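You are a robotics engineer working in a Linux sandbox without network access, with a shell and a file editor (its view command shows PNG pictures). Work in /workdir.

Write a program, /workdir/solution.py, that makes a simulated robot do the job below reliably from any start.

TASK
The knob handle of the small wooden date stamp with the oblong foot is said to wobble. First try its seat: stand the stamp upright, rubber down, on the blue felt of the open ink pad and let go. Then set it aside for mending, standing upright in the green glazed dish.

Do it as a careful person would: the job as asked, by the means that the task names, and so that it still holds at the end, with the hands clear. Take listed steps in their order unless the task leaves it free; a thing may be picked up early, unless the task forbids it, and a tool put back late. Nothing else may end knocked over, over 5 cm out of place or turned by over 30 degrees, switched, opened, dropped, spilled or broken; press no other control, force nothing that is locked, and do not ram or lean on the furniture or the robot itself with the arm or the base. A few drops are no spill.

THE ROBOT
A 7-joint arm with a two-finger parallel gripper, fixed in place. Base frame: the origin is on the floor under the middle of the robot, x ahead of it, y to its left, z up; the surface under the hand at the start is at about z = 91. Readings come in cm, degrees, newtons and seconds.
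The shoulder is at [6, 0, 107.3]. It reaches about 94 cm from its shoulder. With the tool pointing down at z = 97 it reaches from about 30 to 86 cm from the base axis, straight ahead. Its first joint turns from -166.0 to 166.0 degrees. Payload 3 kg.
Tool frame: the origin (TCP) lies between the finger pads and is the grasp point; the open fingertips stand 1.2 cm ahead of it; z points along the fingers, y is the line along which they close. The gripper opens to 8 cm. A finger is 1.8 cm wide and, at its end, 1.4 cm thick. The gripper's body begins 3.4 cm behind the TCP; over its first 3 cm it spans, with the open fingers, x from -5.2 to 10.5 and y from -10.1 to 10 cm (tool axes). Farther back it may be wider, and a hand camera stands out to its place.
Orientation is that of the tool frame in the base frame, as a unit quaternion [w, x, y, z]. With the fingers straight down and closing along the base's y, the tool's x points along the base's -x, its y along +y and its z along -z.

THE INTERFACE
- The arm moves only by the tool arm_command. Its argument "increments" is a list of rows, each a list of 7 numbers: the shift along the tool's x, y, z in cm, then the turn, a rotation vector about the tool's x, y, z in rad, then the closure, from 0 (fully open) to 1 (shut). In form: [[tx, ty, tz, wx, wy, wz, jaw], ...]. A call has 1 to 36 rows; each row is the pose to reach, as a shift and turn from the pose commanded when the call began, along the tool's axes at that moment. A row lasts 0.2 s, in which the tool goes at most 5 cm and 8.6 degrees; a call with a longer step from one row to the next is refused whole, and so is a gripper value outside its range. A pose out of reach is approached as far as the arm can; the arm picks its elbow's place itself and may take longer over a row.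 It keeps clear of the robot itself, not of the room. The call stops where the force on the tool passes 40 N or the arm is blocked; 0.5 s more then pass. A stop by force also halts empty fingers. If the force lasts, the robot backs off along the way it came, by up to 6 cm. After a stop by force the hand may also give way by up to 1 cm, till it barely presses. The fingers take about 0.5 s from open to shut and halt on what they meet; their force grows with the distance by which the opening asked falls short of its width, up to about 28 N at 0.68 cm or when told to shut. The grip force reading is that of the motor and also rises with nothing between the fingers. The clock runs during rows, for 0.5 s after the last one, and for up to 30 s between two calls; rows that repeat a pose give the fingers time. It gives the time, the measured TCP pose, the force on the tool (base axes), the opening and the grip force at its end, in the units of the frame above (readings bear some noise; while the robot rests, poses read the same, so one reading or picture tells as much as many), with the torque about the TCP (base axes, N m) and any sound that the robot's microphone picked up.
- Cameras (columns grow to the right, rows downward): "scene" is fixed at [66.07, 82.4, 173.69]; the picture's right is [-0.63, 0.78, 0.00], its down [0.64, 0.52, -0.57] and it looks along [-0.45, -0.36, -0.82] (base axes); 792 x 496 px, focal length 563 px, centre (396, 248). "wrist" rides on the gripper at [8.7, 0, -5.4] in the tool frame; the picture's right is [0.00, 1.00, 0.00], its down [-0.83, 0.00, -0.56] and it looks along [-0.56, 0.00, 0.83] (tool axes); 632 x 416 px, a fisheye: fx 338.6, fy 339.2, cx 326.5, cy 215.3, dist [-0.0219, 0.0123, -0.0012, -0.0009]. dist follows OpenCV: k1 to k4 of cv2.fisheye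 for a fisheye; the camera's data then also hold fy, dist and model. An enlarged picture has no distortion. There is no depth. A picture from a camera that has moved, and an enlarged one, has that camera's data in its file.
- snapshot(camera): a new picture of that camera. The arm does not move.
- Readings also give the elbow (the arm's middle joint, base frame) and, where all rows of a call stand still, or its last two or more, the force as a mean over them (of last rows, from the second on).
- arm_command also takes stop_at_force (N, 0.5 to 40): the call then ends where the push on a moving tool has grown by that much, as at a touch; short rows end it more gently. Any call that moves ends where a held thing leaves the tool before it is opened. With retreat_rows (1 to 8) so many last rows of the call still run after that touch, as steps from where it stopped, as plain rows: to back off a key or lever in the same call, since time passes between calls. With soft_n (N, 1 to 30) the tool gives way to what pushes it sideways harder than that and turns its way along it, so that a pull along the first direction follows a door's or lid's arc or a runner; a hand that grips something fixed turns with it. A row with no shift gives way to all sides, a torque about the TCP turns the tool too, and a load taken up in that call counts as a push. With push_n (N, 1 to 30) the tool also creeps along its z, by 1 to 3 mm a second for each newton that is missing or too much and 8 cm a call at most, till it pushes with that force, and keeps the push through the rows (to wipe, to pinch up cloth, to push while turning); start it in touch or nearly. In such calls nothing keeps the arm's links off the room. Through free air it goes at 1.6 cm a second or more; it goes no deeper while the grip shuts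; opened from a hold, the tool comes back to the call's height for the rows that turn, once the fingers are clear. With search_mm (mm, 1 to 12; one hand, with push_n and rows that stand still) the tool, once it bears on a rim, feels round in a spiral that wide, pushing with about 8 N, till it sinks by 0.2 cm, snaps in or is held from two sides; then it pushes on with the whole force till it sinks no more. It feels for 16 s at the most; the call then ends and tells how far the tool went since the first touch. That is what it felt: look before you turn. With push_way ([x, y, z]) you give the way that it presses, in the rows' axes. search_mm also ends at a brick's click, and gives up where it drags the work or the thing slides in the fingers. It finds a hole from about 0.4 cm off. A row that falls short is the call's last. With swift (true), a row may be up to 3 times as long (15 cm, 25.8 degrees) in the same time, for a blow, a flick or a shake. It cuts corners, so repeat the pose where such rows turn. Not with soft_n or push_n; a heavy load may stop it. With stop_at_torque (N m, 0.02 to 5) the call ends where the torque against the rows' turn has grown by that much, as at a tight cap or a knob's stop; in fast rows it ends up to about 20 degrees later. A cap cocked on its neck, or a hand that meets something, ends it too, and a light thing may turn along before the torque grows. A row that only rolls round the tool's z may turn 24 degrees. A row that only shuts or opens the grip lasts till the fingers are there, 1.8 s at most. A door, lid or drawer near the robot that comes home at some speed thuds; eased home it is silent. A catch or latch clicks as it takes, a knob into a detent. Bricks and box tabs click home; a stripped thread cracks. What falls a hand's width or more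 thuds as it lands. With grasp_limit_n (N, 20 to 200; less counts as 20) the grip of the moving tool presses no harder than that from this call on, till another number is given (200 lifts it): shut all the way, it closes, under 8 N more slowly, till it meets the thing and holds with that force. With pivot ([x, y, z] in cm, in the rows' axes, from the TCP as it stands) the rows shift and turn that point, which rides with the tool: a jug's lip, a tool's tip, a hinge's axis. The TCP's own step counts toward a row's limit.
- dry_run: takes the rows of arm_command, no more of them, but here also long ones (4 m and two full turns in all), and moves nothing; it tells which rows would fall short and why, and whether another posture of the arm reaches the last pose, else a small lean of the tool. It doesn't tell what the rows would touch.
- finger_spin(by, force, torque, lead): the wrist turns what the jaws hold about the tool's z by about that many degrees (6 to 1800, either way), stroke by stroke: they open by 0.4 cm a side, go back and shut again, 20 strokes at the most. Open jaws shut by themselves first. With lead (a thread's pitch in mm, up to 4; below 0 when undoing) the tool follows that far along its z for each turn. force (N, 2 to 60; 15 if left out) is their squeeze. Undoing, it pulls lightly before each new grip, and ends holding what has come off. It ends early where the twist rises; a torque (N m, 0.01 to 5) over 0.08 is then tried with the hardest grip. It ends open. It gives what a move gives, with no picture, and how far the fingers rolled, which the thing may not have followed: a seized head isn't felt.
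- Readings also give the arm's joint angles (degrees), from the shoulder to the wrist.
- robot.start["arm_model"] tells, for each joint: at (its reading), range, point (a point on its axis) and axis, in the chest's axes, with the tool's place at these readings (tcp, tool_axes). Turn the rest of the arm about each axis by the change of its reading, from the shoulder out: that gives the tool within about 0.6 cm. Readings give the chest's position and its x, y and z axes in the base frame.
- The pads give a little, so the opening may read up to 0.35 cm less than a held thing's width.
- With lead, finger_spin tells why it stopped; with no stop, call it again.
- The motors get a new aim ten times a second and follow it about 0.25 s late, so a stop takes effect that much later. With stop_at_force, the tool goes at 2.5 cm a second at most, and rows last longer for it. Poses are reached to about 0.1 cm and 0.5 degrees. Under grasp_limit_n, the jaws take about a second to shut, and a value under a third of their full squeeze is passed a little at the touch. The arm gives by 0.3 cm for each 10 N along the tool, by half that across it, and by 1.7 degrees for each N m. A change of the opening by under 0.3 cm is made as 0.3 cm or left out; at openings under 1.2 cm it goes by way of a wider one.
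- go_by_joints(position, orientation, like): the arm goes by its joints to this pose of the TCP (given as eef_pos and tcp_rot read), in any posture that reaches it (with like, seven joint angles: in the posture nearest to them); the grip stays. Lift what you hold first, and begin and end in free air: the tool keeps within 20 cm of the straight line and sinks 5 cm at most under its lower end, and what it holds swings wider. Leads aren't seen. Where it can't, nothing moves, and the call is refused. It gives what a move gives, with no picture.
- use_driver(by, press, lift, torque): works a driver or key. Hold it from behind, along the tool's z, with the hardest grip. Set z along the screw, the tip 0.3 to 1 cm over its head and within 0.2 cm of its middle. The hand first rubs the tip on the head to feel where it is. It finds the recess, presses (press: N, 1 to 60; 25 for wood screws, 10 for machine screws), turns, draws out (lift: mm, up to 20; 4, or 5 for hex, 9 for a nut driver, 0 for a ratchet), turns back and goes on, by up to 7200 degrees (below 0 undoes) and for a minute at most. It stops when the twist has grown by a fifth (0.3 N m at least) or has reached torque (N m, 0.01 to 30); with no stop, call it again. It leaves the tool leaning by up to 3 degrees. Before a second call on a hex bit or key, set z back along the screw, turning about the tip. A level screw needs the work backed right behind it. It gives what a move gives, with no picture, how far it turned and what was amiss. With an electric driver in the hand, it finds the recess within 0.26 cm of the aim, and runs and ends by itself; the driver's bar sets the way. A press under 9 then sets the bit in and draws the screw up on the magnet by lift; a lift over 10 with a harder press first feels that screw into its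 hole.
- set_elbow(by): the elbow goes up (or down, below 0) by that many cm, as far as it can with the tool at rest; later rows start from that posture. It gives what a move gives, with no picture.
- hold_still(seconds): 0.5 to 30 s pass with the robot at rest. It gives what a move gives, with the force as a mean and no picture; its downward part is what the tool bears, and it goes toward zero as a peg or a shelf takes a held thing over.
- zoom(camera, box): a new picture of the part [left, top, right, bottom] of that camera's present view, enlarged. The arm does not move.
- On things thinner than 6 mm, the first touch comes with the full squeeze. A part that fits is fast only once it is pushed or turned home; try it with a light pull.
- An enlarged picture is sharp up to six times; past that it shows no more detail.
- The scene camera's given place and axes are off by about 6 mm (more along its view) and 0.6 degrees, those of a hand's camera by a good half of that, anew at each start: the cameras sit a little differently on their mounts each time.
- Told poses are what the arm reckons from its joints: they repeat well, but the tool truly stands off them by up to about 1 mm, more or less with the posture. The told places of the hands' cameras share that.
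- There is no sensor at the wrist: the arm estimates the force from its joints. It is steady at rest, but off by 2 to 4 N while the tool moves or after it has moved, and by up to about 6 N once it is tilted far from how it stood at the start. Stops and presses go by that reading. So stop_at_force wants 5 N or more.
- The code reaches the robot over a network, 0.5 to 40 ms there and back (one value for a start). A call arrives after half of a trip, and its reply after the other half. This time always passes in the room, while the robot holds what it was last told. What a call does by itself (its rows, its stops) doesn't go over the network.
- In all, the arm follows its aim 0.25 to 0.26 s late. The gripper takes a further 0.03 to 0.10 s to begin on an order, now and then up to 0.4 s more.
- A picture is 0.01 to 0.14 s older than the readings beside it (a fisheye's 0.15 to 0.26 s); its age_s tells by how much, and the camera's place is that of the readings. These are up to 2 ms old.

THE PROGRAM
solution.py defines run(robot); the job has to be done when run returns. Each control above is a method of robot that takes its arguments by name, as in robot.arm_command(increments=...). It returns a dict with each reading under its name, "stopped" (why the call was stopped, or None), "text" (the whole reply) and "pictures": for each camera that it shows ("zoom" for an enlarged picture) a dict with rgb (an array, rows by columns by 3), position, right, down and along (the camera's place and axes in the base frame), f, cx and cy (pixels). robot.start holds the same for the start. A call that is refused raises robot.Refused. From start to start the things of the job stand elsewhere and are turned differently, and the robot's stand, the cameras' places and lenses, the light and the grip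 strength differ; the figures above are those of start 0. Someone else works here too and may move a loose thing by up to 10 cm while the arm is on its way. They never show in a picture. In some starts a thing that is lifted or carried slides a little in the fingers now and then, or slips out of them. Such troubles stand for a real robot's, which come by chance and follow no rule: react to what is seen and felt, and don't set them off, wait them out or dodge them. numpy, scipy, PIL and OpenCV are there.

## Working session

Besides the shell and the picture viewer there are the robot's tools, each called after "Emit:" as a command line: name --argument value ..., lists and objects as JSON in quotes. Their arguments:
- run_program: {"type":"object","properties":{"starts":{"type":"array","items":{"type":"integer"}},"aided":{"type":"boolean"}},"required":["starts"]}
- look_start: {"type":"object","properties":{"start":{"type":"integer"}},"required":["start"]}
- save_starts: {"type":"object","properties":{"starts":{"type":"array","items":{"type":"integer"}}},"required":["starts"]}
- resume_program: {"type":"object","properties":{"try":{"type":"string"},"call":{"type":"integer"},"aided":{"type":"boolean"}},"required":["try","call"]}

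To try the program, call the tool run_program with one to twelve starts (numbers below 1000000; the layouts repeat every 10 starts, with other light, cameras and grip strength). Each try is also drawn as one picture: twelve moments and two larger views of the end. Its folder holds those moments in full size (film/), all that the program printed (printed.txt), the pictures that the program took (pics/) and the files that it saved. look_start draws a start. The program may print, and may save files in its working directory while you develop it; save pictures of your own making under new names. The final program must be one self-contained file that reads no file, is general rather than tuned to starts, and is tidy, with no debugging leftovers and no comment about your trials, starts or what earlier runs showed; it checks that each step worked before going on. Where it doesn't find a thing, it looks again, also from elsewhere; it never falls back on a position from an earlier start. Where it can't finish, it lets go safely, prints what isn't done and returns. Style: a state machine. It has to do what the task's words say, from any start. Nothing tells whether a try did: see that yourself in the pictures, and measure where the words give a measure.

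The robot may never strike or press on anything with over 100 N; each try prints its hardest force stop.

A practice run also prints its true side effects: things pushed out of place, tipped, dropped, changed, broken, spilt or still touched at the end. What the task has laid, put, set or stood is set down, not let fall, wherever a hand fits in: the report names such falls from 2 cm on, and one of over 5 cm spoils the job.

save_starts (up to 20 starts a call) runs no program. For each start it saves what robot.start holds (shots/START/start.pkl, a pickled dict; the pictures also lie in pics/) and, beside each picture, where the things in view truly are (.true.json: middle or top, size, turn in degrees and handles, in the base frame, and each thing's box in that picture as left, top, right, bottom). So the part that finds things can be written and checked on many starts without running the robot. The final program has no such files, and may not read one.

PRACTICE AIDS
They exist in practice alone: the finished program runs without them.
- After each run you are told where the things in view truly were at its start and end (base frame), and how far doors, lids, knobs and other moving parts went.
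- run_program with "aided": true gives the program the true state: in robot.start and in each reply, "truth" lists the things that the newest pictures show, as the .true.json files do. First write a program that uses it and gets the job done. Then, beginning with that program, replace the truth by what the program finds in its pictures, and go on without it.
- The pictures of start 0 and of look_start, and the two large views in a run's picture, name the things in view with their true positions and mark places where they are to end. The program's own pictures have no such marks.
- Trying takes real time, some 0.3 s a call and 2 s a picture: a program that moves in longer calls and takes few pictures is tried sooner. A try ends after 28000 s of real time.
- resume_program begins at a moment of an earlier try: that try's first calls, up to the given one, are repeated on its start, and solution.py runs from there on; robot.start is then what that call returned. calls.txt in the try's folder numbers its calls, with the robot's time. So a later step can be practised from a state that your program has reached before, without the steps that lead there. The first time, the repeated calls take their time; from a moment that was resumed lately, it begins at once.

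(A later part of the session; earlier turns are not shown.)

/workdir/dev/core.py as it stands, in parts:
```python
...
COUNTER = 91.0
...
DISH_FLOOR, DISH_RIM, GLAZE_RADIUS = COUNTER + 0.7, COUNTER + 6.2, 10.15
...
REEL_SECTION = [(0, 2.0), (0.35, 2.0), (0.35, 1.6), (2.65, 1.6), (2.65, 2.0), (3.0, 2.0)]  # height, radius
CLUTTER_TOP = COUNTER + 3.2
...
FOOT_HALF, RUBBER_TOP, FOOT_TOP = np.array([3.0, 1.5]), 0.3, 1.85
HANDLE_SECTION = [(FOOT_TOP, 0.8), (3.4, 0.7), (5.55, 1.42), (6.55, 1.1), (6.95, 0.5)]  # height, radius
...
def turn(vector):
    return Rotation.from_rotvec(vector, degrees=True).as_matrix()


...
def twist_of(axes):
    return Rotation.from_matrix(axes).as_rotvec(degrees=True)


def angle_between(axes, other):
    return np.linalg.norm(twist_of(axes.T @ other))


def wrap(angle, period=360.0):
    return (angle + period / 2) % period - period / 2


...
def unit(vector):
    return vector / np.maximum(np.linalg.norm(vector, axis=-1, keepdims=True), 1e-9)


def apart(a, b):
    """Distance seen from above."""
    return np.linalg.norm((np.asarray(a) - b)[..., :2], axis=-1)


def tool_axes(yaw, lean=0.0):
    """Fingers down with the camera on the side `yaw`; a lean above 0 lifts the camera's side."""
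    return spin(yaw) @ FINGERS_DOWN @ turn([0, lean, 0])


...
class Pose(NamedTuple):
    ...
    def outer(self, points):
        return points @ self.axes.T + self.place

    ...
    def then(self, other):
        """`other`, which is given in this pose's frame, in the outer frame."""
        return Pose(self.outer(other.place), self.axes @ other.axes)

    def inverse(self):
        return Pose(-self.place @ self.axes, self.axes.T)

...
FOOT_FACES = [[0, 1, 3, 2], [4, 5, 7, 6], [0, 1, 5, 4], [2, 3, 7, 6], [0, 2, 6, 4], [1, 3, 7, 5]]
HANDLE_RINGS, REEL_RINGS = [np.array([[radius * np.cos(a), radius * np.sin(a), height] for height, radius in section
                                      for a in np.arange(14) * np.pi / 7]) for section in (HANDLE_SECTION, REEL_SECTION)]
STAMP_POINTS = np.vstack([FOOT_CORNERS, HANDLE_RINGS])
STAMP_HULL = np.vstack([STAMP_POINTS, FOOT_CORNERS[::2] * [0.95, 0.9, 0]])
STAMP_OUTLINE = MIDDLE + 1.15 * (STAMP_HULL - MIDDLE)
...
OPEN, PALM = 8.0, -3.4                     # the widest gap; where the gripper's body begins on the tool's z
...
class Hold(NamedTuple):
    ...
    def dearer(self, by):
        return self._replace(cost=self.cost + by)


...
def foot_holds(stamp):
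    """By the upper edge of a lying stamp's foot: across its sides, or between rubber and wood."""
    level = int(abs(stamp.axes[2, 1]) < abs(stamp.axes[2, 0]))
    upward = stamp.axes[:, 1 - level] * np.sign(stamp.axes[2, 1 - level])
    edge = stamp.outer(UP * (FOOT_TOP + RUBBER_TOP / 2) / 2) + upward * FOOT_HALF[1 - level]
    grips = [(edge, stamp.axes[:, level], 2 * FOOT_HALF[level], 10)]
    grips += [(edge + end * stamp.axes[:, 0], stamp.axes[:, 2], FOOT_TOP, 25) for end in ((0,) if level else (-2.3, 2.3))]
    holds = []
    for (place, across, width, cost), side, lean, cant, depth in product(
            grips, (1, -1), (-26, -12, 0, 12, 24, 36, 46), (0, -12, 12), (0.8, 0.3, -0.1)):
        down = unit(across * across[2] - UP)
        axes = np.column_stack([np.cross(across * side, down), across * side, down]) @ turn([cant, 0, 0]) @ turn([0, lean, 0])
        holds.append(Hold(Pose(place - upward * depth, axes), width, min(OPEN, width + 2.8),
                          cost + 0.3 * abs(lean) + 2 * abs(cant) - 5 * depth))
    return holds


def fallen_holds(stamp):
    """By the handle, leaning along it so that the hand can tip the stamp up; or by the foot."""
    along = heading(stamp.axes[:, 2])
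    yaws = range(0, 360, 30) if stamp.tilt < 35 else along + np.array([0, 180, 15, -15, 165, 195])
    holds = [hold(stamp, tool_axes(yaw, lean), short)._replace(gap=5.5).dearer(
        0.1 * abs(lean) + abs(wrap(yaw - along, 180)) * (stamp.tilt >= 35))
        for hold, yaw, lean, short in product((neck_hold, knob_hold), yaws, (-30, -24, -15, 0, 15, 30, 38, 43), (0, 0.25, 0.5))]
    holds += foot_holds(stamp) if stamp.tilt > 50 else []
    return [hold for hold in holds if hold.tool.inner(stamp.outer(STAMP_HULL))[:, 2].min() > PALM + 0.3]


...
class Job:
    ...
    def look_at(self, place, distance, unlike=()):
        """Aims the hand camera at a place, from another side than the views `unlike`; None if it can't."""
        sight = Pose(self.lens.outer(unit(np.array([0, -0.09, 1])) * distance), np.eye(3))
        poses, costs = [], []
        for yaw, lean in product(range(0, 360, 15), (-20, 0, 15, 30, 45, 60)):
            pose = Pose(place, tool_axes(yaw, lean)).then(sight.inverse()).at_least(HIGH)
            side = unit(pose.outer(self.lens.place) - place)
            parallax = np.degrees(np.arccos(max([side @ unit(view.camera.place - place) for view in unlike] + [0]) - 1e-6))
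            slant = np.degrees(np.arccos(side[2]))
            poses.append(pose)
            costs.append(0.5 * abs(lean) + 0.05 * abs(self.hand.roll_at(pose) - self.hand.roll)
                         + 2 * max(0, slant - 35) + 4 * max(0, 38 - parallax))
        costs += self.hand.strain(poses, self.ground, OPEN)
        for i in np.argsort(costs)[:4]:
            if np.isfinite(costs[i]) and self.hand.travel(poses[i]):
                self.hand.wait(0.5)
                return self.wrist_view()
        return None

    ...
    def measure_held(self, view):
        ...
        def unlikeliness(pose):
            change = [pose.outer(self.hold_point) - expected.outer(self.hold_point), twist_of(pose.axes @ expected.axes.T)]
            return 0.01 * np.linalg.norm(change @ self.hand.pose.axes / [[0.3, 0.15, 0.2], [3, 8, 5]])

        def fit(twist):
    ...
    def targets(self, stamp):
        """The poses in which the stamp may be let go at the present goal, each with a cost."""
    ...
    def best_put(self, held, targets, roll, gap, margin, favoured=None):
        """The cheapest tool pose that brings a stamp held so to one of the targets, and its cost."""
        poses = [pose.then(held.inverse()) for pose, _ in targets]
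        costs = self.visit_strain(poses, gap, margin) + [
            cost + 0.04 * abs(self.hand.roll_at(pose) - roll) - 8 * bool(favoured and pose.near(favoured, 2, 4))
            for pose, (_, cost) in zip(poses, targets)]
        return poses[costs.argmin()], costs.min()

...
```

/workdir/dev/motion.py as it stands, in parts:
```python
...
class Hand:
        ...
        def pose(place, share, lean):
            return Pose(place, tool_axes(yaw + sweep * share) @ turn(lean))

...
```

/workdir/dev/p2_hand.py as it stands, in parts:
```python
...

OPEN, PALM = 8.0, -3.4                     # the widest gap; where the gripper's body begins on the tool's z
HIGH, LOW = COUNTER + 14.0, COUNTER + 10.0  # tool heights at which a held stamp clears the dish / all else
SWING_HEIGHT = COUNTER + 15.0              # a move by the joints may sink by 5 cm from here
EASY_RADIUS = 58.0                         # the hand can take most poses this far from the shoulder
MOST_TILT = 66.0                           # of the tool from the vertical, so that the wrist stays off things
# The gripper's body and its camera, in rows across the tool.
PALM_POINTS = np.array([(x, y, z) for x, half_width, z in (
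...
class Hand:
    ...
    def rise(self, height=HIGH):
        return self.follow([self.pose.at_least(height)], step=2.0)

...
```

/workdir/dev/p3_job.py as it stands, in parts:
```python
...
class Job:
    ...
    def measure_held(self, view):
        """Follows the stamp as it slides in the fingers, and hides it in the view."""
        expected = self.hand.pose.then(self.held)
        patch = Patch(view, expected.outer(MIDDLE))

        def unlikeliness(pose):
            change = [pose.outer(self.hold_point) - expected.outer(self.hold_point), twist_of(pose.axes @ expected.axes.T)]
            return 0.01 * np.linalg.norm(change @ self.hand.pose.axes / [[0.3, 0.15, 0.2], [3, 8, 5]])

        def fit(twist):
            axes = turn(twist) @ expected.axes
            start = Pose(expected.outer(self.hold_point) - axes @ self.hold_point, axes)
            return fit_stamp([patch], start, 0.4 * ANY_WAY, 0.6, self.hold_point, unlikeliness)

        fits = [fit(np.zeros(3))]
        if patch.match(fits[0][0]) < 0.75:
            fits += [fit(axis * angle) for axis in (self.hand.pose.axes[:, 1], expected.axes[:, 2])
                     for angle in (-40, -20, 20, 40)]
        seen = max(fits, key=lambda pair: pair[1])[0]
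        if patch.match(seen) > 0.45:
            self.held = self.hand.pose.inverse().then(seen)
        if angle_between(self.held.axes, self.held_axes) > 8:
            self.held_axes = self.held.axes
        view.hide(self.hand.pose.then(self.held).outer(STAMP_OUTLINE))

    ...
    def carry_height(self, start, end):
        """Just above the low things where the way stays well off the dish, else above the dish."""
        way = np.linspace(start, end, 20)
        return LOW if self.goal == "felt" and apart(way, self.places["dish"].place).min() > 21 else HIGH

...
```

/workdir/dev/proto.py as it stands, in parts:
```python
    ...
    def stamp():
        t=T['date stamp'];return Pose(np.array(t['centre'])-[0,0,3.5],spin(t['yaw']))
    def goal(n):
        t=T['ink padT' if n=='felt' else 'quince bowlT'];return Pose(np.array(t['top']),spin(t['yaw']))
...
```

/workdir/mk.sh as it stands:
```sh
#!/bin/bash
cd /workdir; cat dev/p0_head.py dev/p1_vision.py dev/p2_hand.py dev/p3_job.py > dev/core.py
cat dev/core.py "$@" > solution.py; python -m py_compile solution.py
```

```bash
cd /workdir && sed -n 300,600p dev/p3_job.py; cat dev/dbg.py; cat dev/x_lay.py; cat tr.sh
```

```text
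    def visit_strain(self, poses, gap, margin=0.0):
        """The strain of coming down on each pose from above; poses that have failed count as harder."""
        strains = self.hand.strain(poses, self.ground, gap, margin)
        free = np.flatnonzero(np.isfinite(strains))
        if len(free):
            above = self.hand.strain([poses[i].at_least(HIGH) for i in free], self.ground, gap, margin)
            strains[free] = np.maximum(strains[free], above)
        for i, failed in product(free, self.failed_poses):
            strains[i] += 40 * poses[i].near(failed, 2, 25)
        return strains

    def best_put(self, held, targets, roll, gap, margin, favoured=None):
        """The cheapest tool pose that brings a stamp held so to one of the targets, and its cost."""
        poses = [pose.then(held.inverse()) for pose, _ in targets]
        costs = self.visit_strain(poses, gap, margin) + [
            cost + 0.04 * abs(self.hand.roll_at(pose) - roll) - 8 * bool(favoured and pose.near(favoured, 2, 4))
            for pose, (_, cost) in zip(poses, targets)]
        return poses[costs.argmin()], costs.min()

    def best_hold(self):
        """The hold that is easiest both here and at the goal, or None."""
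        holds = standing_holds(self.stamp) if self.stamp.tilt < STANDING else fallen_holds(self.stamp)
        targets = self.targets(self.stamp)
        if not holds or not targets:
            return None
        costs = np.array([hold.cost + 0.02 * abs(self.hand.roll_at(hold.tool) - self.hand.roll) for hold in holds])
        for gap in {hold.gap for hold in holds}:
            group = [i for i, hold in enumerate(holds) if hold.gap == gap]
            costs[group] += self.visit_strain([holds[i].tool for i in group], gap)
        best, least, cheapest = None, np.inf, min(cost for _, cost in targets)
        for i in np.argsort(costs):
            if costs[i] + cheapest + 3 >= least:
                break
            hold = holds[i]
            held = hold.tool.inverse().then(self.stamp)
            total = costs[i] + self.best_put(held, targets, self.hand.roll_at(hold.tool), hold.gap, 0.0)[1]
            if total < least:
                best, least = hold, total
        return best

    def carry_height(self, start, end):
        """Just above the low things where the way stays well off the dish, else above the dish."""
        way = np.linspace(start, end, 20)
        return LOW if self.goal == "felt" and apart(way, self.places["dish"].place).min() > 21 else HIGH

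    def stands_on(self, name):
        """Whether the stamp stands upright, its whole foot on the felt or on the dish's floor."""
        support = self.places[name]
        foot = support.inner(self.stamp.outer(STAMP_HULL[-4:]))
        inside = np.abs(foot[:, :2]) < FELT_HALF + 0.15 if name == "felt" else np.hypot(*foot.T[:2]) < 5.5
        return self.stamp.tilt < STANDING and inside.all() and abs(foot[:, 2].mean()) < 0.8

    # ---- the states

    def survey(self):
        """Finds the felt, the dish and what may be the stamp; looks from elsewhere for what is missing."""
        self.hand.rise()
        self.hand.set_gap(OPEN)
        scene = self.scene_view()
        if not self.leads:
            self.note_leads(scene, self.hand.arm.shoulder, 100)
        for name in ("dish", "felt"):
            if self.places[name] and name not in self.near_views:
                view = self.look_at(self.places[name].place, 32)
                if view and not self.measure(view, name):
                    self.places[name] = None
        if self.leads and all(self.places.values()):
            return State.INSPECT
        if not self.lookouts:
            self.trouble = "not found: " + ", ".join(
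                [name for name, pose in self.places.items() if pose is None] + ["stamp"] * (not self.leads))
            return State.GIVE_UP
        lookout = self.lookouts.pop(0)
        if len(self.lookouts) % 4 == 0:
            self.rejected = []
        view = self.look_at(lookout, 38)
        if view:
            for name in self.FINDERS:
                self.measure(view, name)
            if not self.leads:
                self.note_leads(view, lookout, 24)
        return State.SURVEY

    def inspect(self):
        """Measures the likeliest lead from several sides and checks where the stamp was last let go."""
        self.hand.rise()
        self.hand.set_gap(OPEN)
        lead, stamp = self.leads.pop(0), None
        sights = self.first_sight(lead)
        while sights and len(sights) < 4 and self.add_sight(sights):
            patches = [Patch(view, blob) for view, blob in sights]
            stamp, match = search_stamp(patches, self.crossing(sights), keep=2 + len(sights))
            if is_reel(patches, stamp) or match < FAIR_MATCH - 0.2:
                match = 0
                break
            if match > GOOD_MATCH and (stamp.tilt < STANDING or len(sights) > 2):
                break
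        if stamp is None or match < FAIR_MATCH:
            self.rejected.append(sights[0][1] if sights else lead)
            return State.INSPECT if self.leads else State.SURVEY
        if stamp.tilt < STANDING:
            stamp = Pose(stamp.outer(KNOB) - KNOB, spin(stamp.yaw))
        self.stamp, self.leads, self.rejected = stamp, [], []
        self.home = stamp.place if self.home is None else self.home
        self.lookouts = self.round_of_lookouts()
        for view, _ in sights:
            view.hide(stamp.outer(STAMP_OUTLINE))
            for name in self.FINDERS:
                self.measure(view, name)
        self.others = [other for other in self.others if apart(other, lead) > 14 and apart(other, stamp.place) > 14]
        self.others += find_wood(sights[-1][0], stamp.place, 15)

        released_on, self.released_on = self.released_on, None
        if released_on in self.FINDERS and self.stands_on(released_on):
            if released_on == "dish":
                return State.DONE
            self.seat_tried = True
        return State.PICK

    def first_sight(self, place):
        """A near view of the wooden thing nearest to a place, with the thing's middle; in a list, empty if none."""
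        for _ in range(3):
            view = self.look_at(place, 22)
            blobs = [blob for blob in (find_wood(view, place, 16) if view else [])
                     if not any(apart(blob, other) < 3 for other in self.rejected)]
            if not blobs:
                break
            aim, place = place, min(blobs, key=lambda blob: apart(blob, place))
            if apart(aim, place) < 5:
                return [(view, place)]
        return []

    def add_sight(self, sights):
        """Adds a view of the same thing from a new side; tells whether it showed there."""
        place = sights[0][1]
        view = self.look_at(place, 28 if len(sights) == 1 else 24, [view for view, _ in sights])
        blobs = find_wood(view, place, 14) if view else []
        misses = [np.linalg.norm((self.crossing(sights + [(view, blob)]) - place - UP) * [1, 1, 0.7]) for blob in blobs]
        if not blobs or min(misses) > 3.5:
            return False
        sights.append((view, blobs[np.argmin(misses)]))
        if self.mount is None:
            self.calibrate([view for view, _ in sights], place)
        return True

    @staticmethod
    def crossing(sights):
        """The point nearest to the lines of sight."""
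        rays = [unit(blob - view.camera.place) for view, blob in sights]
        across = [np.eye(3) - np.outer(ray, ray) for ray in rays] + [0.02 * np.eye(3)]
        through = [blob for _, blob in sights] + [sights[0][1]]
        return np.linalg.solve(sum(across), sum(a @ point for a, point in zip(across, through)))

    def look_again(self, place):
        self.leads = [np.array([*place[:2], COUNTER + MIDDLE[2]])]
        return State.INSPECT

    def pick(self):
        """Takes the stamp in a way that suits its next place, and lifts it."""
        hand = self.hand
        self.others += [blob for blob in self.wooden_things(self.scene_view(), hand.arm.shoulder, 100)
                        if apart(blob, self.stamp.place) > 10 and all(apart(blob, other) > 2 for other in self.others)]
        self.goal = "counter" if self.stamp.tilt >= STANDING else "dish" if self.seat_tried else "felt"
        if self.goal != "counter" and self.goal not in self.near_views:
            self.look_again(self.stamp.outer(MIDDLE))
            return State.SURVEY
        hold = self.best_hold()
        if hold is None and self.goal != "counter" and self.detours < 3:
            self.goal, self.detours = "counter", self.detours + 1
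            hold = self.best_hold()
        if hold is None:
            self.trouble = "the arm finds no way to take the stamp there"
            return State.GIVE_UP
        hand.set_gap(hold.gap)
        if not hand.travel(hold.tool.at_least(HIGH)):
            self.failed_poses.append(hold.tool)
            return State.PICK
        around_it = (self.stamp_unmoved() and hand.follow([hold.tool.raised(5.5)], step=2.0)
                     and hand.follow([hold.tool], 0.5, stop_at_force=8) and self.stamp_unmoved())
        if around_it:
            hand.set_gap(0)
        if not around_it or abs(hand.gap - hold.width) > 0.9:
            self.failed_poses.append(hold.tool)
            hand.set_gap(hold.gap)
            return self.look_again(self.stamp.outer(MIDDLE))
        self.held, self.release_gap = hand.pose.inverse().then(self.stamp), hold.gap
        self.held_axes = self.held.axes
        self.hold_point = self.stamp.inner(hand.pose.place)
        self.put, self.attempts = None, 0
        hand.rise(self.carry_height(hand.pose.place, self.places["felt"].place))
        return State.CARRY

    def carry(self):
        """Looks at the goal and the held stamp, then moves a stage nearer: over the goal, then just above it."""
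        hand = self.hand
        if not hand.laden:
            return State.SLIPPED
        view = self.wrist_view()
        self.measure_held(view)
        over_goal = self.put is not None and apart(hand.pose.place, self.put.place) < 1
        lowered = over_goal and hand.pose.place[2] < self.put.place[2] + 2.5
        goal_seen = self.goal == "counter" or self.measure(view, self.goal) or lowered
        if not goal_seen:
            self.scene_view()
            view = self.look_at(self.places[self.goal].place, 32) if over_goal else None
            if view:
                self.measure(view, self.goal)
            if not hand.laden:
                return State.SLIPPED
        self.attempts += 1
        held = Pose(self.held.place, self.held_axes)
        targets = self.targets(hand.pose.then(held)) if self.attempts <= 12 else []
        put, cost = self.best_put(held, targets, hand.roll, self.release_gap, -0.4, self.put) if targets else (None, np.inf)
        if cost == np.inf:
            if self.goal == "counter":
                self.lay_down_here()
                return self.look_again(hand.pose.place)
            self.near_views.pop(self.goal, None)
            self.goal, self.put, self.attempts = "counter", None, 0
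            return State.CARRY
        self.put = put
        if not goal_seen or apart(hand.pose.place, put.place) > 2 or angle_between(put.axes, hand.pose.axes) > 18:
            height = self.carry_height(hand.pose.place, put.place)
            hand.travel(put.at_least(height), height)
        elif not lowered:
            hand.follow([put.at_least(hand.pose.place[2]), put.raised(2.0)], step=1.5)
        else:
            return State.SET_DOWN
        return State.CARRY

    def set_down(self):
        """Lowers the stamp until its support is felt, lets go and draws the hand back."""
        hand = self.hand
        touched = (hand.follow([self.put.raised(2.0), self.put.raised(1.1)], 0.5, stop_at_force=7)
                   and hand.lower_to_touch(self.put))
        if not touched:
            if hand.laden:
                self.failed_poses.append(self.put)
                hand.rise()
            return State.CARRY
        self.stamp = hand.pose.then(self.held)
        hand.let_go(self.release_gap)
        self.released_on, self.failed_poses = self.goal, []
        return self.look_again(self.stamp.outer(MIDDLE))

    def lay_down_here(self):
        """Lowers the stamp onto whatever lies below and lets go."""
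        hand = self.hand
        hand.follow([hand.pose.raised(COUNTER + 1.0 - hand.pose.place[2])], step=0.4, stop_at_force=6)
        hand.let_go(self.release_gap)

    def slipped(self):
        """The fingers are empty: lets the stamp come to rest and looks for it below."""
        print("The stamp slipped out of the fingers; looking for it.")
        self.stamp, self.failed_poses = self.hand.pose.then(self.held), []
        self.hand.wait(2.0)
        return self.look_again(self.hand.pose.place)

    def give_up(self):
        """Sets a held stamp down on what lies below, clears the hand and tells what is left."""
        if self.hand.laden:
            self.lay_down_here()
        self.hand.rise()
        left = "standing the stamp in the dish"
        print(f"Not done: {left if self.seat_tried else 'trying the seat on the felt, and ' + left} ({self.trouble}).")


def run(robot):
    Job(robot).run()


# ======== dev only
import pickle as _pk, traceback as _tb, time as _tm
class _Proxy:
    def __init__(s, r):
        s._r=r; s.start=r.start; s.Refused=r.Refused; s.T={}; s.log=[]; s.job=None; s.f=open('trace.txt','w'); s.state=''; s.clock=0; s.upd(r.start)
    def upd(s,r):
        for t in r.get('truth',[]): s.T[t['name']+('T' if 'top' in t else '')]=t
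        s.clock=r.get('clock',s.clock)
    def p(s,*a): print(*a,file=s.f,flush=True)
    def __getattr__(s,n):
        def call(**k):
            try: r=getattr(s._r,n)(**k)
            except s.Refused as e: s.p('   REFUSED',n,str(e)[:150]); raise
            s.upd(r); s.calls=s.__dict__.get('calls',0)+1
            if n=='snapshot':
                c=k['camera'];h=s.job.hand
                s.log.append(dict(tag=s.state,cam=c,pic=r['pictures'][c],truth=r.get('truth',[]),pose=tuple(h.pose),gap=h.gap,jaw=h.jaw,mount=s.job.mount and tuple(s.job.mount),held=s.job.held and tuple(s.job.held),stamp=s.job.stamp and tuple(s.job.stamp)))
            elif n=='dry_run':
                if 'would fall short' in r: s.p('   dry:',r['text'][:140])
            elif r.get('stopped') or 'out of reach' in r['text']: s.p('   stop:',(r['stopped'] or '')[:60],[l[:130] for l in r['text'].split('\n') if 'out of reach' in l],r['eef_pos'],r['ft_force'],'gap',r['finger_gap'])
            return r
        return call
def run(robot):
    np.set_printoptions(precision=2,suppress=True,linewidth=200)
    P=_Proxy(robot); J=Job(P); P.job=J
    def wrapm(n):
        f=getattr(J,n)
        def g():
            P.state=n; t0=_tm.process_time(); r=f(); h=J.hand; t=P.T.get('date stamp'); o=''
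            st=h.pose.then(J.held) if h.laden and J.held else J.stamp
            if t and st: o=f"err{st.outer(UP*3.5)-t['centre']} dyaw{wrap(st.yaw-t['yaw'],180):.0f} tilt{st.tilt:.0f}/{t['tilt']} true{t['centre']}"
            for k,kk in (('felt','ink padT'),('dish','quince bowlT')):
                if J.places[k] and kk in P.T and (n=='survey' or k==J.goal): o+=f" {k}{apart(J.places[k].place,P.T[kk]['top']):.1f}"
            P.p(f"{n}->{r.name if r else ''} c{P.calls} t{P.clock:.0f} cpu{_tm.process_time()-t0:.1f} pic{len(P.log)} {J.goal} {o} gap{h.gap} z{h.pose.place[2]:.1f} lean{yaw_and_tilt(h.pose.axes)[1][1]:.0f} q{np.round(h.joints).astype(int)}")
            return r
        setattr(J,n,g)
    for n in ('survey','inspect','pick','carry','set_down','slipped','give_up'): wrapm(n)
    _ss=search_stamp
    def ss(patches,*a,**k):
        r=_ss(patches,*a,**k)
        if len(patches)>1: P.p('   fit',r[0].place,f'n{len(patches)} tilt{r[0].tilt:.0f} match{r[1]:.2f}','mount',J.mount and np.r_[J.mount.place,twist_of(J.mount.axes)])
        return r
    globals()['search_stamp']=ss
    if '_pre' in globals(): _pre(J,P)
    try: J.run()
    except Exception: P.p(_tb.format_exc()); raise
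    finally: _pk.dump(P.log,open('log.pkl','wb')); globals()['search_stamp']=_ss

def _pre(J,P):
    """dev: lay the stamp down first, using the truth for the setup only"""
    import random
    h=J.hand; rng=np.random.default_rng(int(abs(P.start['pictures']['wrist']['cx'])*1000)%100000)
    t=[t for t in P.start['truth'] if t['name']=='date stamp']
    if not t: return
    t=t[0]; st=Pose(np.array(t['centre'])-[0,0,3.5],spin(t['yaw']))
    P.state='pre'
    h.set_gap(0)
    d=spin(t['yaw']+rng.choice([90,-90,90,-90,0,180])+rng.uniform(-15,15))[:,0]
    A=tool_axes(h.bearing(st.place)+180+90)
    a=Pose(st.outer(UP*7.0)-d*4.5,A); h.travel(a.at_least(HIGH)); h.follow([a],1.0); h.follow([Pose(a.place+d*9,A)],0.6); h.rise(112); h.wait(2); h.set_gap(8)
    h.travel(Pose(np.array(P.start['eef_pos']),tool_axes(180)))
    P.snapshot(camera='scene'); P.p('PRE',P.T.get('date stamp'))
#!/bin/bash
# compact trace
sed -E 's/ cpu[0-9.]+//; s/ mount .*//; s/stopped in row//; s/the force on the tool changed by as much a? ?\[\]/F/; s/ +/ /g; s/\[ /[/g' /workdir/runs/$1/trace.txt | cut -c1-${W:-175} | sed -n "${2:-1,200}p"
```

```bash
cd /workdir && ls runs | tail -15; ls runs/017_start33 runs/017_start30; grep -l "slipped out" runs/*/printed.txt | tail -20; cat runs/015_start2/calls.txt | head -90 | cut -c1-170
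```

```text
016_start25
016_start26
016_start27
016_start28
016_start29
017_start30
017_start31
017_start32
017_start33
017_start34
017_start35
017_start36
017_start37
017_start38
017_start39
runs/017_start30:
calls.txt
film
film.png
log.pkl
pics
printed.txt
solution.py
trace.txt

runs/017_start33:
calls.txt
film
film.png
log.pkl
pics
printed.txt
solution.py
trace.txt
runs/008_start8/printed.txt
runs/008_start9/printed.txt
runs/009_start10/printed.txt
runs/009_start11/printed.txt
runs/011_start11/printed.txt
runs/011_start13/printed.txt
runs/011_start15/printed.txt
runs/016_start28/printed.txt
runs/017_start34/printed.txt
1 0.0 s snapshot
2 5.0 s go_by_joints
3 6.6 s arm_command
4 7.6 s hold_still
5 7.6 s snapshot
6 7.7 s dry_run
7 11.0 s arm_command
8 12.0 s hold_still
9 12.0 s snapshot
10 12.2 s dry_run
11 15.5 s arm_command
12 16.5 s hold_still
13 16.5 s snapshot
14 19.3 s go_by_joints
15 20.3 s hold_still
16 20.3 s snapshot
17 21.2 s snapshot
18 27.0 s go_by_joints
19 27.9 s arm_command
20 27.9 s snapshot
21 29.1 s arm_command
22 32.0 s arm_command
23 32.0 s snapshot
24 33.4 s arm_command
25 34.7 s arm_command
26 34.7 s snapshot
27 34.8 s snapshot
28 35.0 s dry_run
29 40.4 s arm_command
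30 43.0 s arm_command
31 43.0 s snapshot
32 44.2 s arm_command
33 44.2 s snapshot
34 45.4 s arm_command
35 48.3 s arm_command
36 49.6 s arm_command
37 51.1 s hold_still
38 52.6 s arm_command
39 54.8 s arm_command
40 56.2 s go_by_joints
41 57.9 s arm_command
42 59.0 s hold_still
43 59.0 s snapshot
44 60.7 s arm_command
45 63.4 s go_by_joints
46 64.7 s arm_command
47 65.7 s hold_still
48 65.7 s snapshot
49 66.5 s snapshot
50 68.6 s arm_command
51 72.0 s go_by_joints
52 73.9 s arm_command
53 73.9 s snapshot
54 74.9 s arm_command
55 77.8 s arm_command
56 77.8 s snapshot
57 79.2 s arm_command
58 80.8 s arm_command
59 80.8 s snapshot
60 80.9 s snapshot
61 81.0 s dry_run
62 84.3 s arm_command
63 84.3 s snapshot
64 86.4 s arm_command
65 86.4 s snapshot
66 87.6 s arm_command
67 90.9 s arm_command
68 92.2 s arm_command
69 93.8 s hold_still
70 95.3 s arm_command
71 95.3 s dry_run
72 96.9 s arm_command
73 97.9 s hold_still
74 97.9 s snapshot
75 99.6 s arm_command
76 102.9 s go_by_joints
77 104.0 s arm_command
78 105.1 s hold_still
79 105.1 s snapshot
```

```bash
cd /workdir && python - <<'E'
import json,glob,collections
d=collections.defaultdict(list)
for f in glob.glob('shots/*/pics/*.true.json'):
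    j=json.load(open(f))
    for t in (j if isinstance(j,list) else j.get('things',[])):
        d[t['name']].append((t.get('centre',t.get('top')),t.get('size')))
for k,v in d.items(): print(k,len(v),v[0], max((x[0][2]+ (x[1][2]/2 if x[1] and len(x[1])>2 else 0)) for x in v if x[0]))
E
grep -n "LOW" dev/p*.py
```

```text
date stamp 160 ([37.7, 29.5, 94.5], [6.0, 3.0, 7.0]) 98.0
ink pad 216 ([16.0, 54.1, 92.4], [9.6, 5.8]) 92.6
quince bowl 160 ([67.5, 38.5, 91.7], [10.0, 10.0]) 91.7
green glazed dish 60 ([67.5, 38.5, 94.1], [22.0, 22.0, 6.2]) 97.19999999999999
wick reel 58 ([52.4, 53.6, 92.5], [4.0, 4.0, 3.0]) 94.0
dev/p2_hand.py:6:HIGH, LOW = COUNTER + 14.0, COUNTER + 10.0  # tool heights at which a held stamp clears the dish / all else
dev/p3_job.py:344:        return LOW if self.goal == "felt" and apart(way, self.places["dish"].place).min() > 21 else HIGH
```

```bash
cd /workdir && python - <<'E'
import re
p='dev/p2_hand.py'; s=open(p).read()
s=s.replace('''OPEN, PALM = 8.0, -3.4                     # the widest gap; where the gripper's body begins on the tool's z
HIGH, LOW = COUNTER + 14.0, COUNTER + 10.0  # tool heights at which a held stamp clears the dish / all else
SWING_HEIGHT = COUNTER + 15.0              # a move by the joints may sink by 5 cm from here
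EASY_RADIUS = 58.0                         # the hand can take most poses this far from the shoulder
MOST_TILT = 66.0                           # of the tool from the vertical, so that the wrist stays off things
''','''OPEN = 8.0                     # the widest gap
PALM = -3.4                    # where the gripper's body begins on the tool's z
HIGH = COUNTER + 14.0          # the tool's height at which it clears everything, however it holds the stamp
SWING_HEIGHT = COUNTER + 15.0  # a move by the joints may sink by 5 cm from here
EASY_RADIUS = 58.0             # the hand can take most poses this far from the shoulder
MOST_TILT = 66.0               # of the tool from the vertical, so that the wrist stays off things
''')
open(p,'w').write(s)
p='dev/p3_job.py'; s=open(p).read()
s=s.replace('''    def carry_height(self, start, end):
        """Just above the low things where the way stays well off the dish, else above the dish."""
        way = np.linspace(start, end, 20)
        return LOW if self.goal == "felt" and apart(way, self.places["dish"].place).min() > 21 else HIGH
''','''    def carry_height(self):
        """The tool's height at which the held stamp just clears what stands on the way to its goal."""
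        if self.goal == "counter":
            return HIGH
        way = np.linspace(self.hand.pose.place, self.places[self.goal].place, 20)
        top = DISH_RIM if apart(way, self.places["dish"].place).min() < 21 else CLUTTER_TOP
        return top + 1.8 + self.held.inverse().place[2]
''')
s=s.replace('hand.rise(self.carry_height(hand.pose.place, self.places["felt"].place))','hand.rise(self.carry_height())')
s=s.replace('height = self.carry_height(hand.pose.place, put.place)','height = self.carry_height()')
s=s.replace('angle_between(self.held.axes, self.held_axes) > 8:','angle_between(self.held.axes, self.held_axes) > 11:')
open(p,'w').write(s)
E
grep -n "carry_height" dev/p3_job.py; ./mk.sh dev/dbg.py; awk 'length>120{print FILENAME": "FNR": "length}' dev/p[0-3]*.py
```

```text
341:    def carry_height(self):
493:        hand.rise(self.carry_height())
526:            height = self.carry_height()
dev/p1_vision.py: 215: 121
dev/p3_job.py: 49: 122
dev/p3_job.py: 54: 126
dev/p3_job.py: 66: 128
dev/p3_job.py: 189: 123
dev/p3_job.py: 228: 123
dev/p3_job.py: 516: 124
```

```bash
cd /workdir && python - <<'E'
def sub(p,pairs):
    s=open(p).read()
    for a,b in pairs:
        assert s.count(a)==1,(p,a)
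        s=s.replace(a,b)
    open(p,'w').write(s)
sub('dev/p1_vision.py',[('''HANDLE_RINGS, REEL_RINGS = [np.array([[radius * np.cos(a), radius * np.sin(a), height] for height, radius in section
                                      for a in np.arange(14) * np.pi / 7]) for section in (HANDLE_SECTION, REEL_SECTION)]
''','''HANDLE_RINGS, REEL_RINGS = [
    np.array([[radius * np.cos(a), radius * np.sin(a), height] for height, radius in section
              for a in np.arange(14) * np.pi / 7]) for section in (HANDLE_SECTION, REEL_SECTION)]
''')])
sub('dev/p3_job.py',[
('''    grips += [(edge + end * stamp.axes[:, 0], stamp.axes[:, 2], FOOT_TOP, 25) for end in ((0,) if level else (-2.3, 2.3))]
''','''    grips += [(edge + end * stamp.axes[:, 0], stamp.axes[:, 2], FOOT_TOP, 25)
              for end in ((0,) if level else (-2.3, 2.3))]
'''),
('''        axes = np.column_stack([np.cross(across * side, down), across * side, down]) @ turn([cant, 0, 0]) @ turn([0, lean, 0])
        holds.append(Hold(Pose(place - upward * depth, axes), width, min(OPEN, width + 2.8),
                          cost + 0.3 * abs(lean) + 2 * abs(cant) - 5 * depth))
''','''        square = np.column_stack([np.cross(across * side, down), across * side, down])
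        tool = Pose(place - upward * depth, square @ turn([cant, 0, 0]) @ turn([0, lean, 0]))
        holds.append(Hold(tool, width, min(OPEN, width + 2.8), cost + 0.3 * abs(lean) + 2 * abs(cant) - 5 * depth))
'''),
('''    holds = [hold(stamp, tool_axes(yaw, lean), short)._replace(gap=5.5).dearer(
        0.1 * abs(lean) + abs(wrap(yaw - along, 180)) * (stamp.tilt >= 35))
        for hold, yaw, lean, short in product((neck_hold, knob_hold), yaws, (-30, -24, -15, 0, 15, 30, 38, 43), (0, 0.25, 0.5))]
    holds += foot_holds(stamp) if stamp.tilt > 50 else []
''','''    holds = foot_holds(stamp) if stamp.tilt > 50 else []
    for hold, yaw, lean, short in product(
            (neck_hold, knob_hold), yaws, (-30, -24, -15, 0, 15, 30, 38, 43), (0, 0.25, 0.5)):
        askew = abs(wrap(yaw - along, 180)) if stamp.tilt >= 35 else 0
        holds.append(hold(stamp, tool_axes(yaw, lean), short)._replace(gap=5.5).dearer(0.1 * abs(lean) + askew))
'''),
('''            parallax = np.degrees(np.arccos(max([side @ unit(view.camera.place - place) for view in unlike] + [0]) - 1e-6))
''','''            likeness = max([side @ unit(view.camera.place - place) for view in unlike] + [0])
            parallax = np.degrees(np.arccos(min(likeness, 1)))
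'''),
('''            change = [pose.outer(self.hold_point) - expected.outer(self.hold_point), twist_of(pose.axes @ expected.axes.T)]
''','''            change = [pose.outer(self.hold_point) - expected.outer(self.hold_point),
                      twist_of(pose.axes @ expected.axes.T)]
'''),
('''        targets = self.targets(hand.pose.then(held)) if self.attempts <= 12 else []
        put, cost = self.best_put(held, targets, hand.roll, self.release_gap, -0.4, self.put) if targets else (None, np.inf)
''','''        targets = self.targets(hand.pose.then(held)) if self.attempts <= 12 else []
        put, cost = self.best_put(held, targets, hand.roll, self.release_gap, -0.4, self.put)
'''),
('''        """The cheapest tool pose that brings a stamp held so to one of the targets, and its cost."""
''','''        """The cheapest tool pose that brings a stamp held so to one of the targets, and its cost."""
        if not targets:
            return None, np.inf
'''),
])
E
./mk.sh dev/dbg.py; awk 'length>120{print FILENAME": "FNR": "length}' dev/p[0-3]*.py; python -m pyflakes dev/core.py 2>&1 | head
```

```text
python3.13: No module named pyflakes
```

Emit:
run_program --starts '[40,41,42,43,44,45,46,47,48,49]' --aided true

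```text
start 40: the program ran to its end; ended at 89 s after 77 calls; force stops 0; side effects: none; picture: runs/018_start40/film.png
truly, at the start (base frame, cm): date stamp middle [33.7, 47.2, 94.5], turned -117.0 degrees; ink pad top [2.0, 72.4, 92.4], turned -171.0 degrees; quince bowl top [57.4, 41.7, 91.7], turned -31.0 degrees; green glazed dish middle [57.4, 41.7, 94.1], turned -31.0 degrees; wick reel middle [25.0, 66.7, 92.5], turned 0.0 degrees
truly, at the end (base frame, cm): date stamp middle [57.3, 41.1, 95.2], turned 133.0 degrees; ink pad top [2.0, 72.4, 92.4], turned -171.0 degrees; quince bowl top [57.4, 41.7, 91.7], turned -32.0 degrees; green glazed dish middle [57.4, 41.7, 94.1], turned -32.0 degrees
Done: the stamp stood free on the felt and now stands in the dish.

start 41: the program ran to its end; ended at 665 s after 559 calls; force stops 0; side effects: none; picture: runs/018_start41/film.png
truly, at the start (base frame, cm): date stamp middle [34.2, 32.8, 94.5], turned 141.0 degrees; ink pad top [0.2, 69.4, 92.4], turned 3.0 degrees; quince bowl top [56.2, 35.7, 91.7], turned 66.0 degrees; ink pad middle [0.0, 73.0, 91.8], turned 3.0 degrees
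truly, at the end (base frame, cm): date stamp middle [34.2, 32.8, 94.5], turned 141.0 degrees; ink pad top [0.2, 69.4, 92.4], turned 3.0 degrees; quince bowl top [56.2, 35.7, 91.7], turned 66.0 degrees; green glazed dish middle [56.2, 35.7, 94.1], turned 66.0 degrees; wick reel middle [49.0, 64.1, 92.5], turned -45.0 degrees
Not done: trying the seat on the felt, and standing the stamp in the dish (too many attempts).

start 42: the program ran to its end; ended at 104 s after 81 calls; force stops 0; side effects: none; picture: runs/018_start42/film.png
truly, at the start (base frame, cm): date stamp middle [34.6, 41.0, 94.5], turned 69.0 degrees; ink pad top [49.6, 75.9, 92.4], turned 65.0 degrees; quince bowl top [73.7, 53.3, 91.7], turned 155.0 degrees; wick reel middle [57.7, 62.5, 92.5], turned -45.0 degrees
truly, at the end (base frame, cm): date stamp middle [73.8, 53.3, 95.2], turned 50.0 degrees; ink pad top [49.5, 76.0, 92.4], turned 65.0 degrees; quince bowl top [73.7, 53.3, 91.7], turned 155.0 degrees; green glazed dish middle [73.7, 53.3, 94.1], turned 155.0 degrees; wick reel middle [57.7, 62.5, 92.5], turned -45.0 degrees
Done: the stamp stood free on the felt and now stands in the dish.

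start 43: the program ran to its end; ended at 87 s after 75 calls; force stops 0; side effects: none; picture: runs/018_start43/film.png
truly, at the start (base frame, cm): date stamp middle [37.7, 29.5, 94.5], turned 120.0 degrees; ink pad top [16.0, 54.1, 92.4], turned -101.0 degrees; quince bowl top [67.5, 38.5, 91.7], turned 108.0 degrees
truly, at the end (base frame, cm): date stamp middle [68.2, 37.6, 95.2], turned 29.0 degrees; ink pad top [15.9, 54.1, 92.4], turned -101.0 degrees; quince bowl top [67.5, 38.5, 91.7], turned 108.0 degrees; green glazed dish middle [67.5, 38.5, 94.1], turned 108.0 degrees; wick reel middle [51.9, 66.0, 92.5], turned -45.0 degrees
Done: the stamp stood free on the felt and now stands in the dish.

start 44: the program ran to its end; ended at 89 s after 78 calls; force stops 0; side effects: none; picture: runs/018_start44/film.png
truly, at the start (base frame, cm): date stamp middle [45.8, 42.0, 94.5], turned 96.0 degrees; ink pad top [34.2, 69.8, 92.4], turned -125.0 degrees; quince bowl top [58.0, 19.9, 91.7], turned 150.0 degrees; ink pad middle [37.1, 67.7, 91.8], turned -125.0 degrees
truly, at the end (base frame, cm): date stamp middle [58.3, 19.9, 95.2], turned 4.0 degrees; ink pad top [34.2, 69.8, 92.4], turned -125.0 degrees; quince bowl top [58.0, 19.9, 91.7], turned 150.0 degrees; green glazed dish middle [58.0, 19.9, 94.1], turned 150.0 degrees
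Done: the stamp stood free on the felt and now stands in the dish.

start 45: the program ran to its end; ended at 90 s after 74 calls; force stops 0; side effects: none; picture: runs/018_start45/film.png
truly, at the start (base frame, cm): date stamp middle [51.6, 8.7, 94.5], turned 116.0 degrees; ink pad top [46.0, 48.8, 92.4], turned 1.0 degrees; quince bowl top [66.2, -13.0, 91.7], turned 122.0 degrees; wick reel middle [62.4, 15.0, 92.5], turned -90.0 degrees; ink pad middle [45.9, 52.4, 91.8], turned 1.0 degrees
truly, at the end (base frame, cm): date stamp middle [67.0, -13.4, 95.2], turned 119.0 degrees; ink pad top [45.9, 48.8, 92.4], turned 1.0 degrees; quince bowl top [66.2, -13.0, 91.7], turned 122.0 degrees; green glazed dish middle [66.2, -13.0, 94.1], turned 122.0 degrees; wick reel middle [62.4, 15.0, 92.5], turned -90.0 degrees
Done: the stamp stood free on the felt and now stands in the dish.

start 46: the program ran to its end; ended at 93 s after 79 calls; force stops 0; side effects: none; picture: runs/018_start46/film.png
truly, at the start (base frame, cm): date stamp middle [40.6, 43.6, 94.5], turned -157.0 degrees; ink pad top [21.9, 74.6, 92.4], turned -15.0 degrees; quince bowl top [70.8, 41.9, 91.7], turned -82.0 degrees
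truly, at the end (base frame, cm): date stamp middle [70.8, 42.0, 95.2], turned 126.0 degrees; ink pad top [21.9, 74.6, 92.4], turned -15.0 degrees; quince bowl top [70.8, 41.9, 91.7], turned -82.0 degrees; green glazed dish middle [70.8, 41.9, 94.1], turned -82.0 degrees; wick reel middle [52.5, 53.6, 92.5], turned -45.0 degrees
Done: the stamp stood free on the felt and now stands in the dish.

start 47: the program ran to its end; ended at 106 s after 83 calls; force stops 0; side effects: none; picture: runs/018_start47/film.png
truly, at the start (base frame, cm): date stamp middle [47.9, 40.1, 94.5], turned 152.0 degrees; ink pad top [49.3, 77.2, 92.4], turned 46.0 degrees; quince bowl top [69.9, 53.4, 91.7], turned 4.0 degrees
truly, at the end (base frame, cm): date stamp middle [70.3, 53.4, 95.2], turned -164.0 degrees; ink pad top [49.3, 77.2, 92.4], turned 46.0 degrees; quince bowl top [69.9, 53.4, 91.7], turned 4.0 degrees; green glazed dish middle [69.9, 53.4, 94.1], turned 4.0 degrees; wick reel middle [59.5, 73.7, 92.5], turned -45.0 degrees; ink pad middle [46.7, 79.7, 91.8], turned 46.0 degrees
Done: the stamp stood free on the felt and now stands in the dish.

start 48: the program ran to its end; ended at 11 s after 223 calls; force stops 0; side effects: none; picture: runs/018_start48/film.png
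truly, at the start (base frame, cm): date stamp middle [15.1, 63.6, 94.5], turned -29.0 degrees; ink pad top [12.5, 89.4, 92.4], turned 173.0 degrees; quince bowl top [38.5, 46.5, 91.7], turned 66.0 degrees
truly, at the end (base frame, cm): date stamp middle [15.1, 63.6, 94.5], turned -29.0 degrees; ink pad top [12.5, 89.4, 92.4], turned 173.0 degrees; quince bowl top [38.5, 46.5, 91.7], turned 66.0 degrees
Not done: trying the seat on the felt, and standing the stamp in the dish (not found: stamp).

start 49: the program ran to its end; ended at 226 s after 179 calls; force stops 0; side effects: date stamp tipped; picture: runs/018_start49/film.png
truly, at the start (base frame, cm): date stamp middle [18.7, 39.1, 94.5], turned -153.0 degrees; ink pad top [16.1, 82.9, 92.4], turned 91.0 degrees; quince bowl top [55.6, 40.9, 91.7], turned -25.0 degrees; green glazed dish middle [55.6, 40.9, 94.1], turned -25.0 degrees
truly, at the end (base frame, cm): date stamp middle [27.7, 60.7, 93.2], turned 91.0 degrees; ink pad top [16.1, 83.0, 92.4], turned 91.0 degrees; quince bowl top [55.6, 40.9, 91.7], turned -25.0 degrees
The stamp slipped out of the fingers; looking for it.
Not done: standing the stamp in the dish (not found: stamp).
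```

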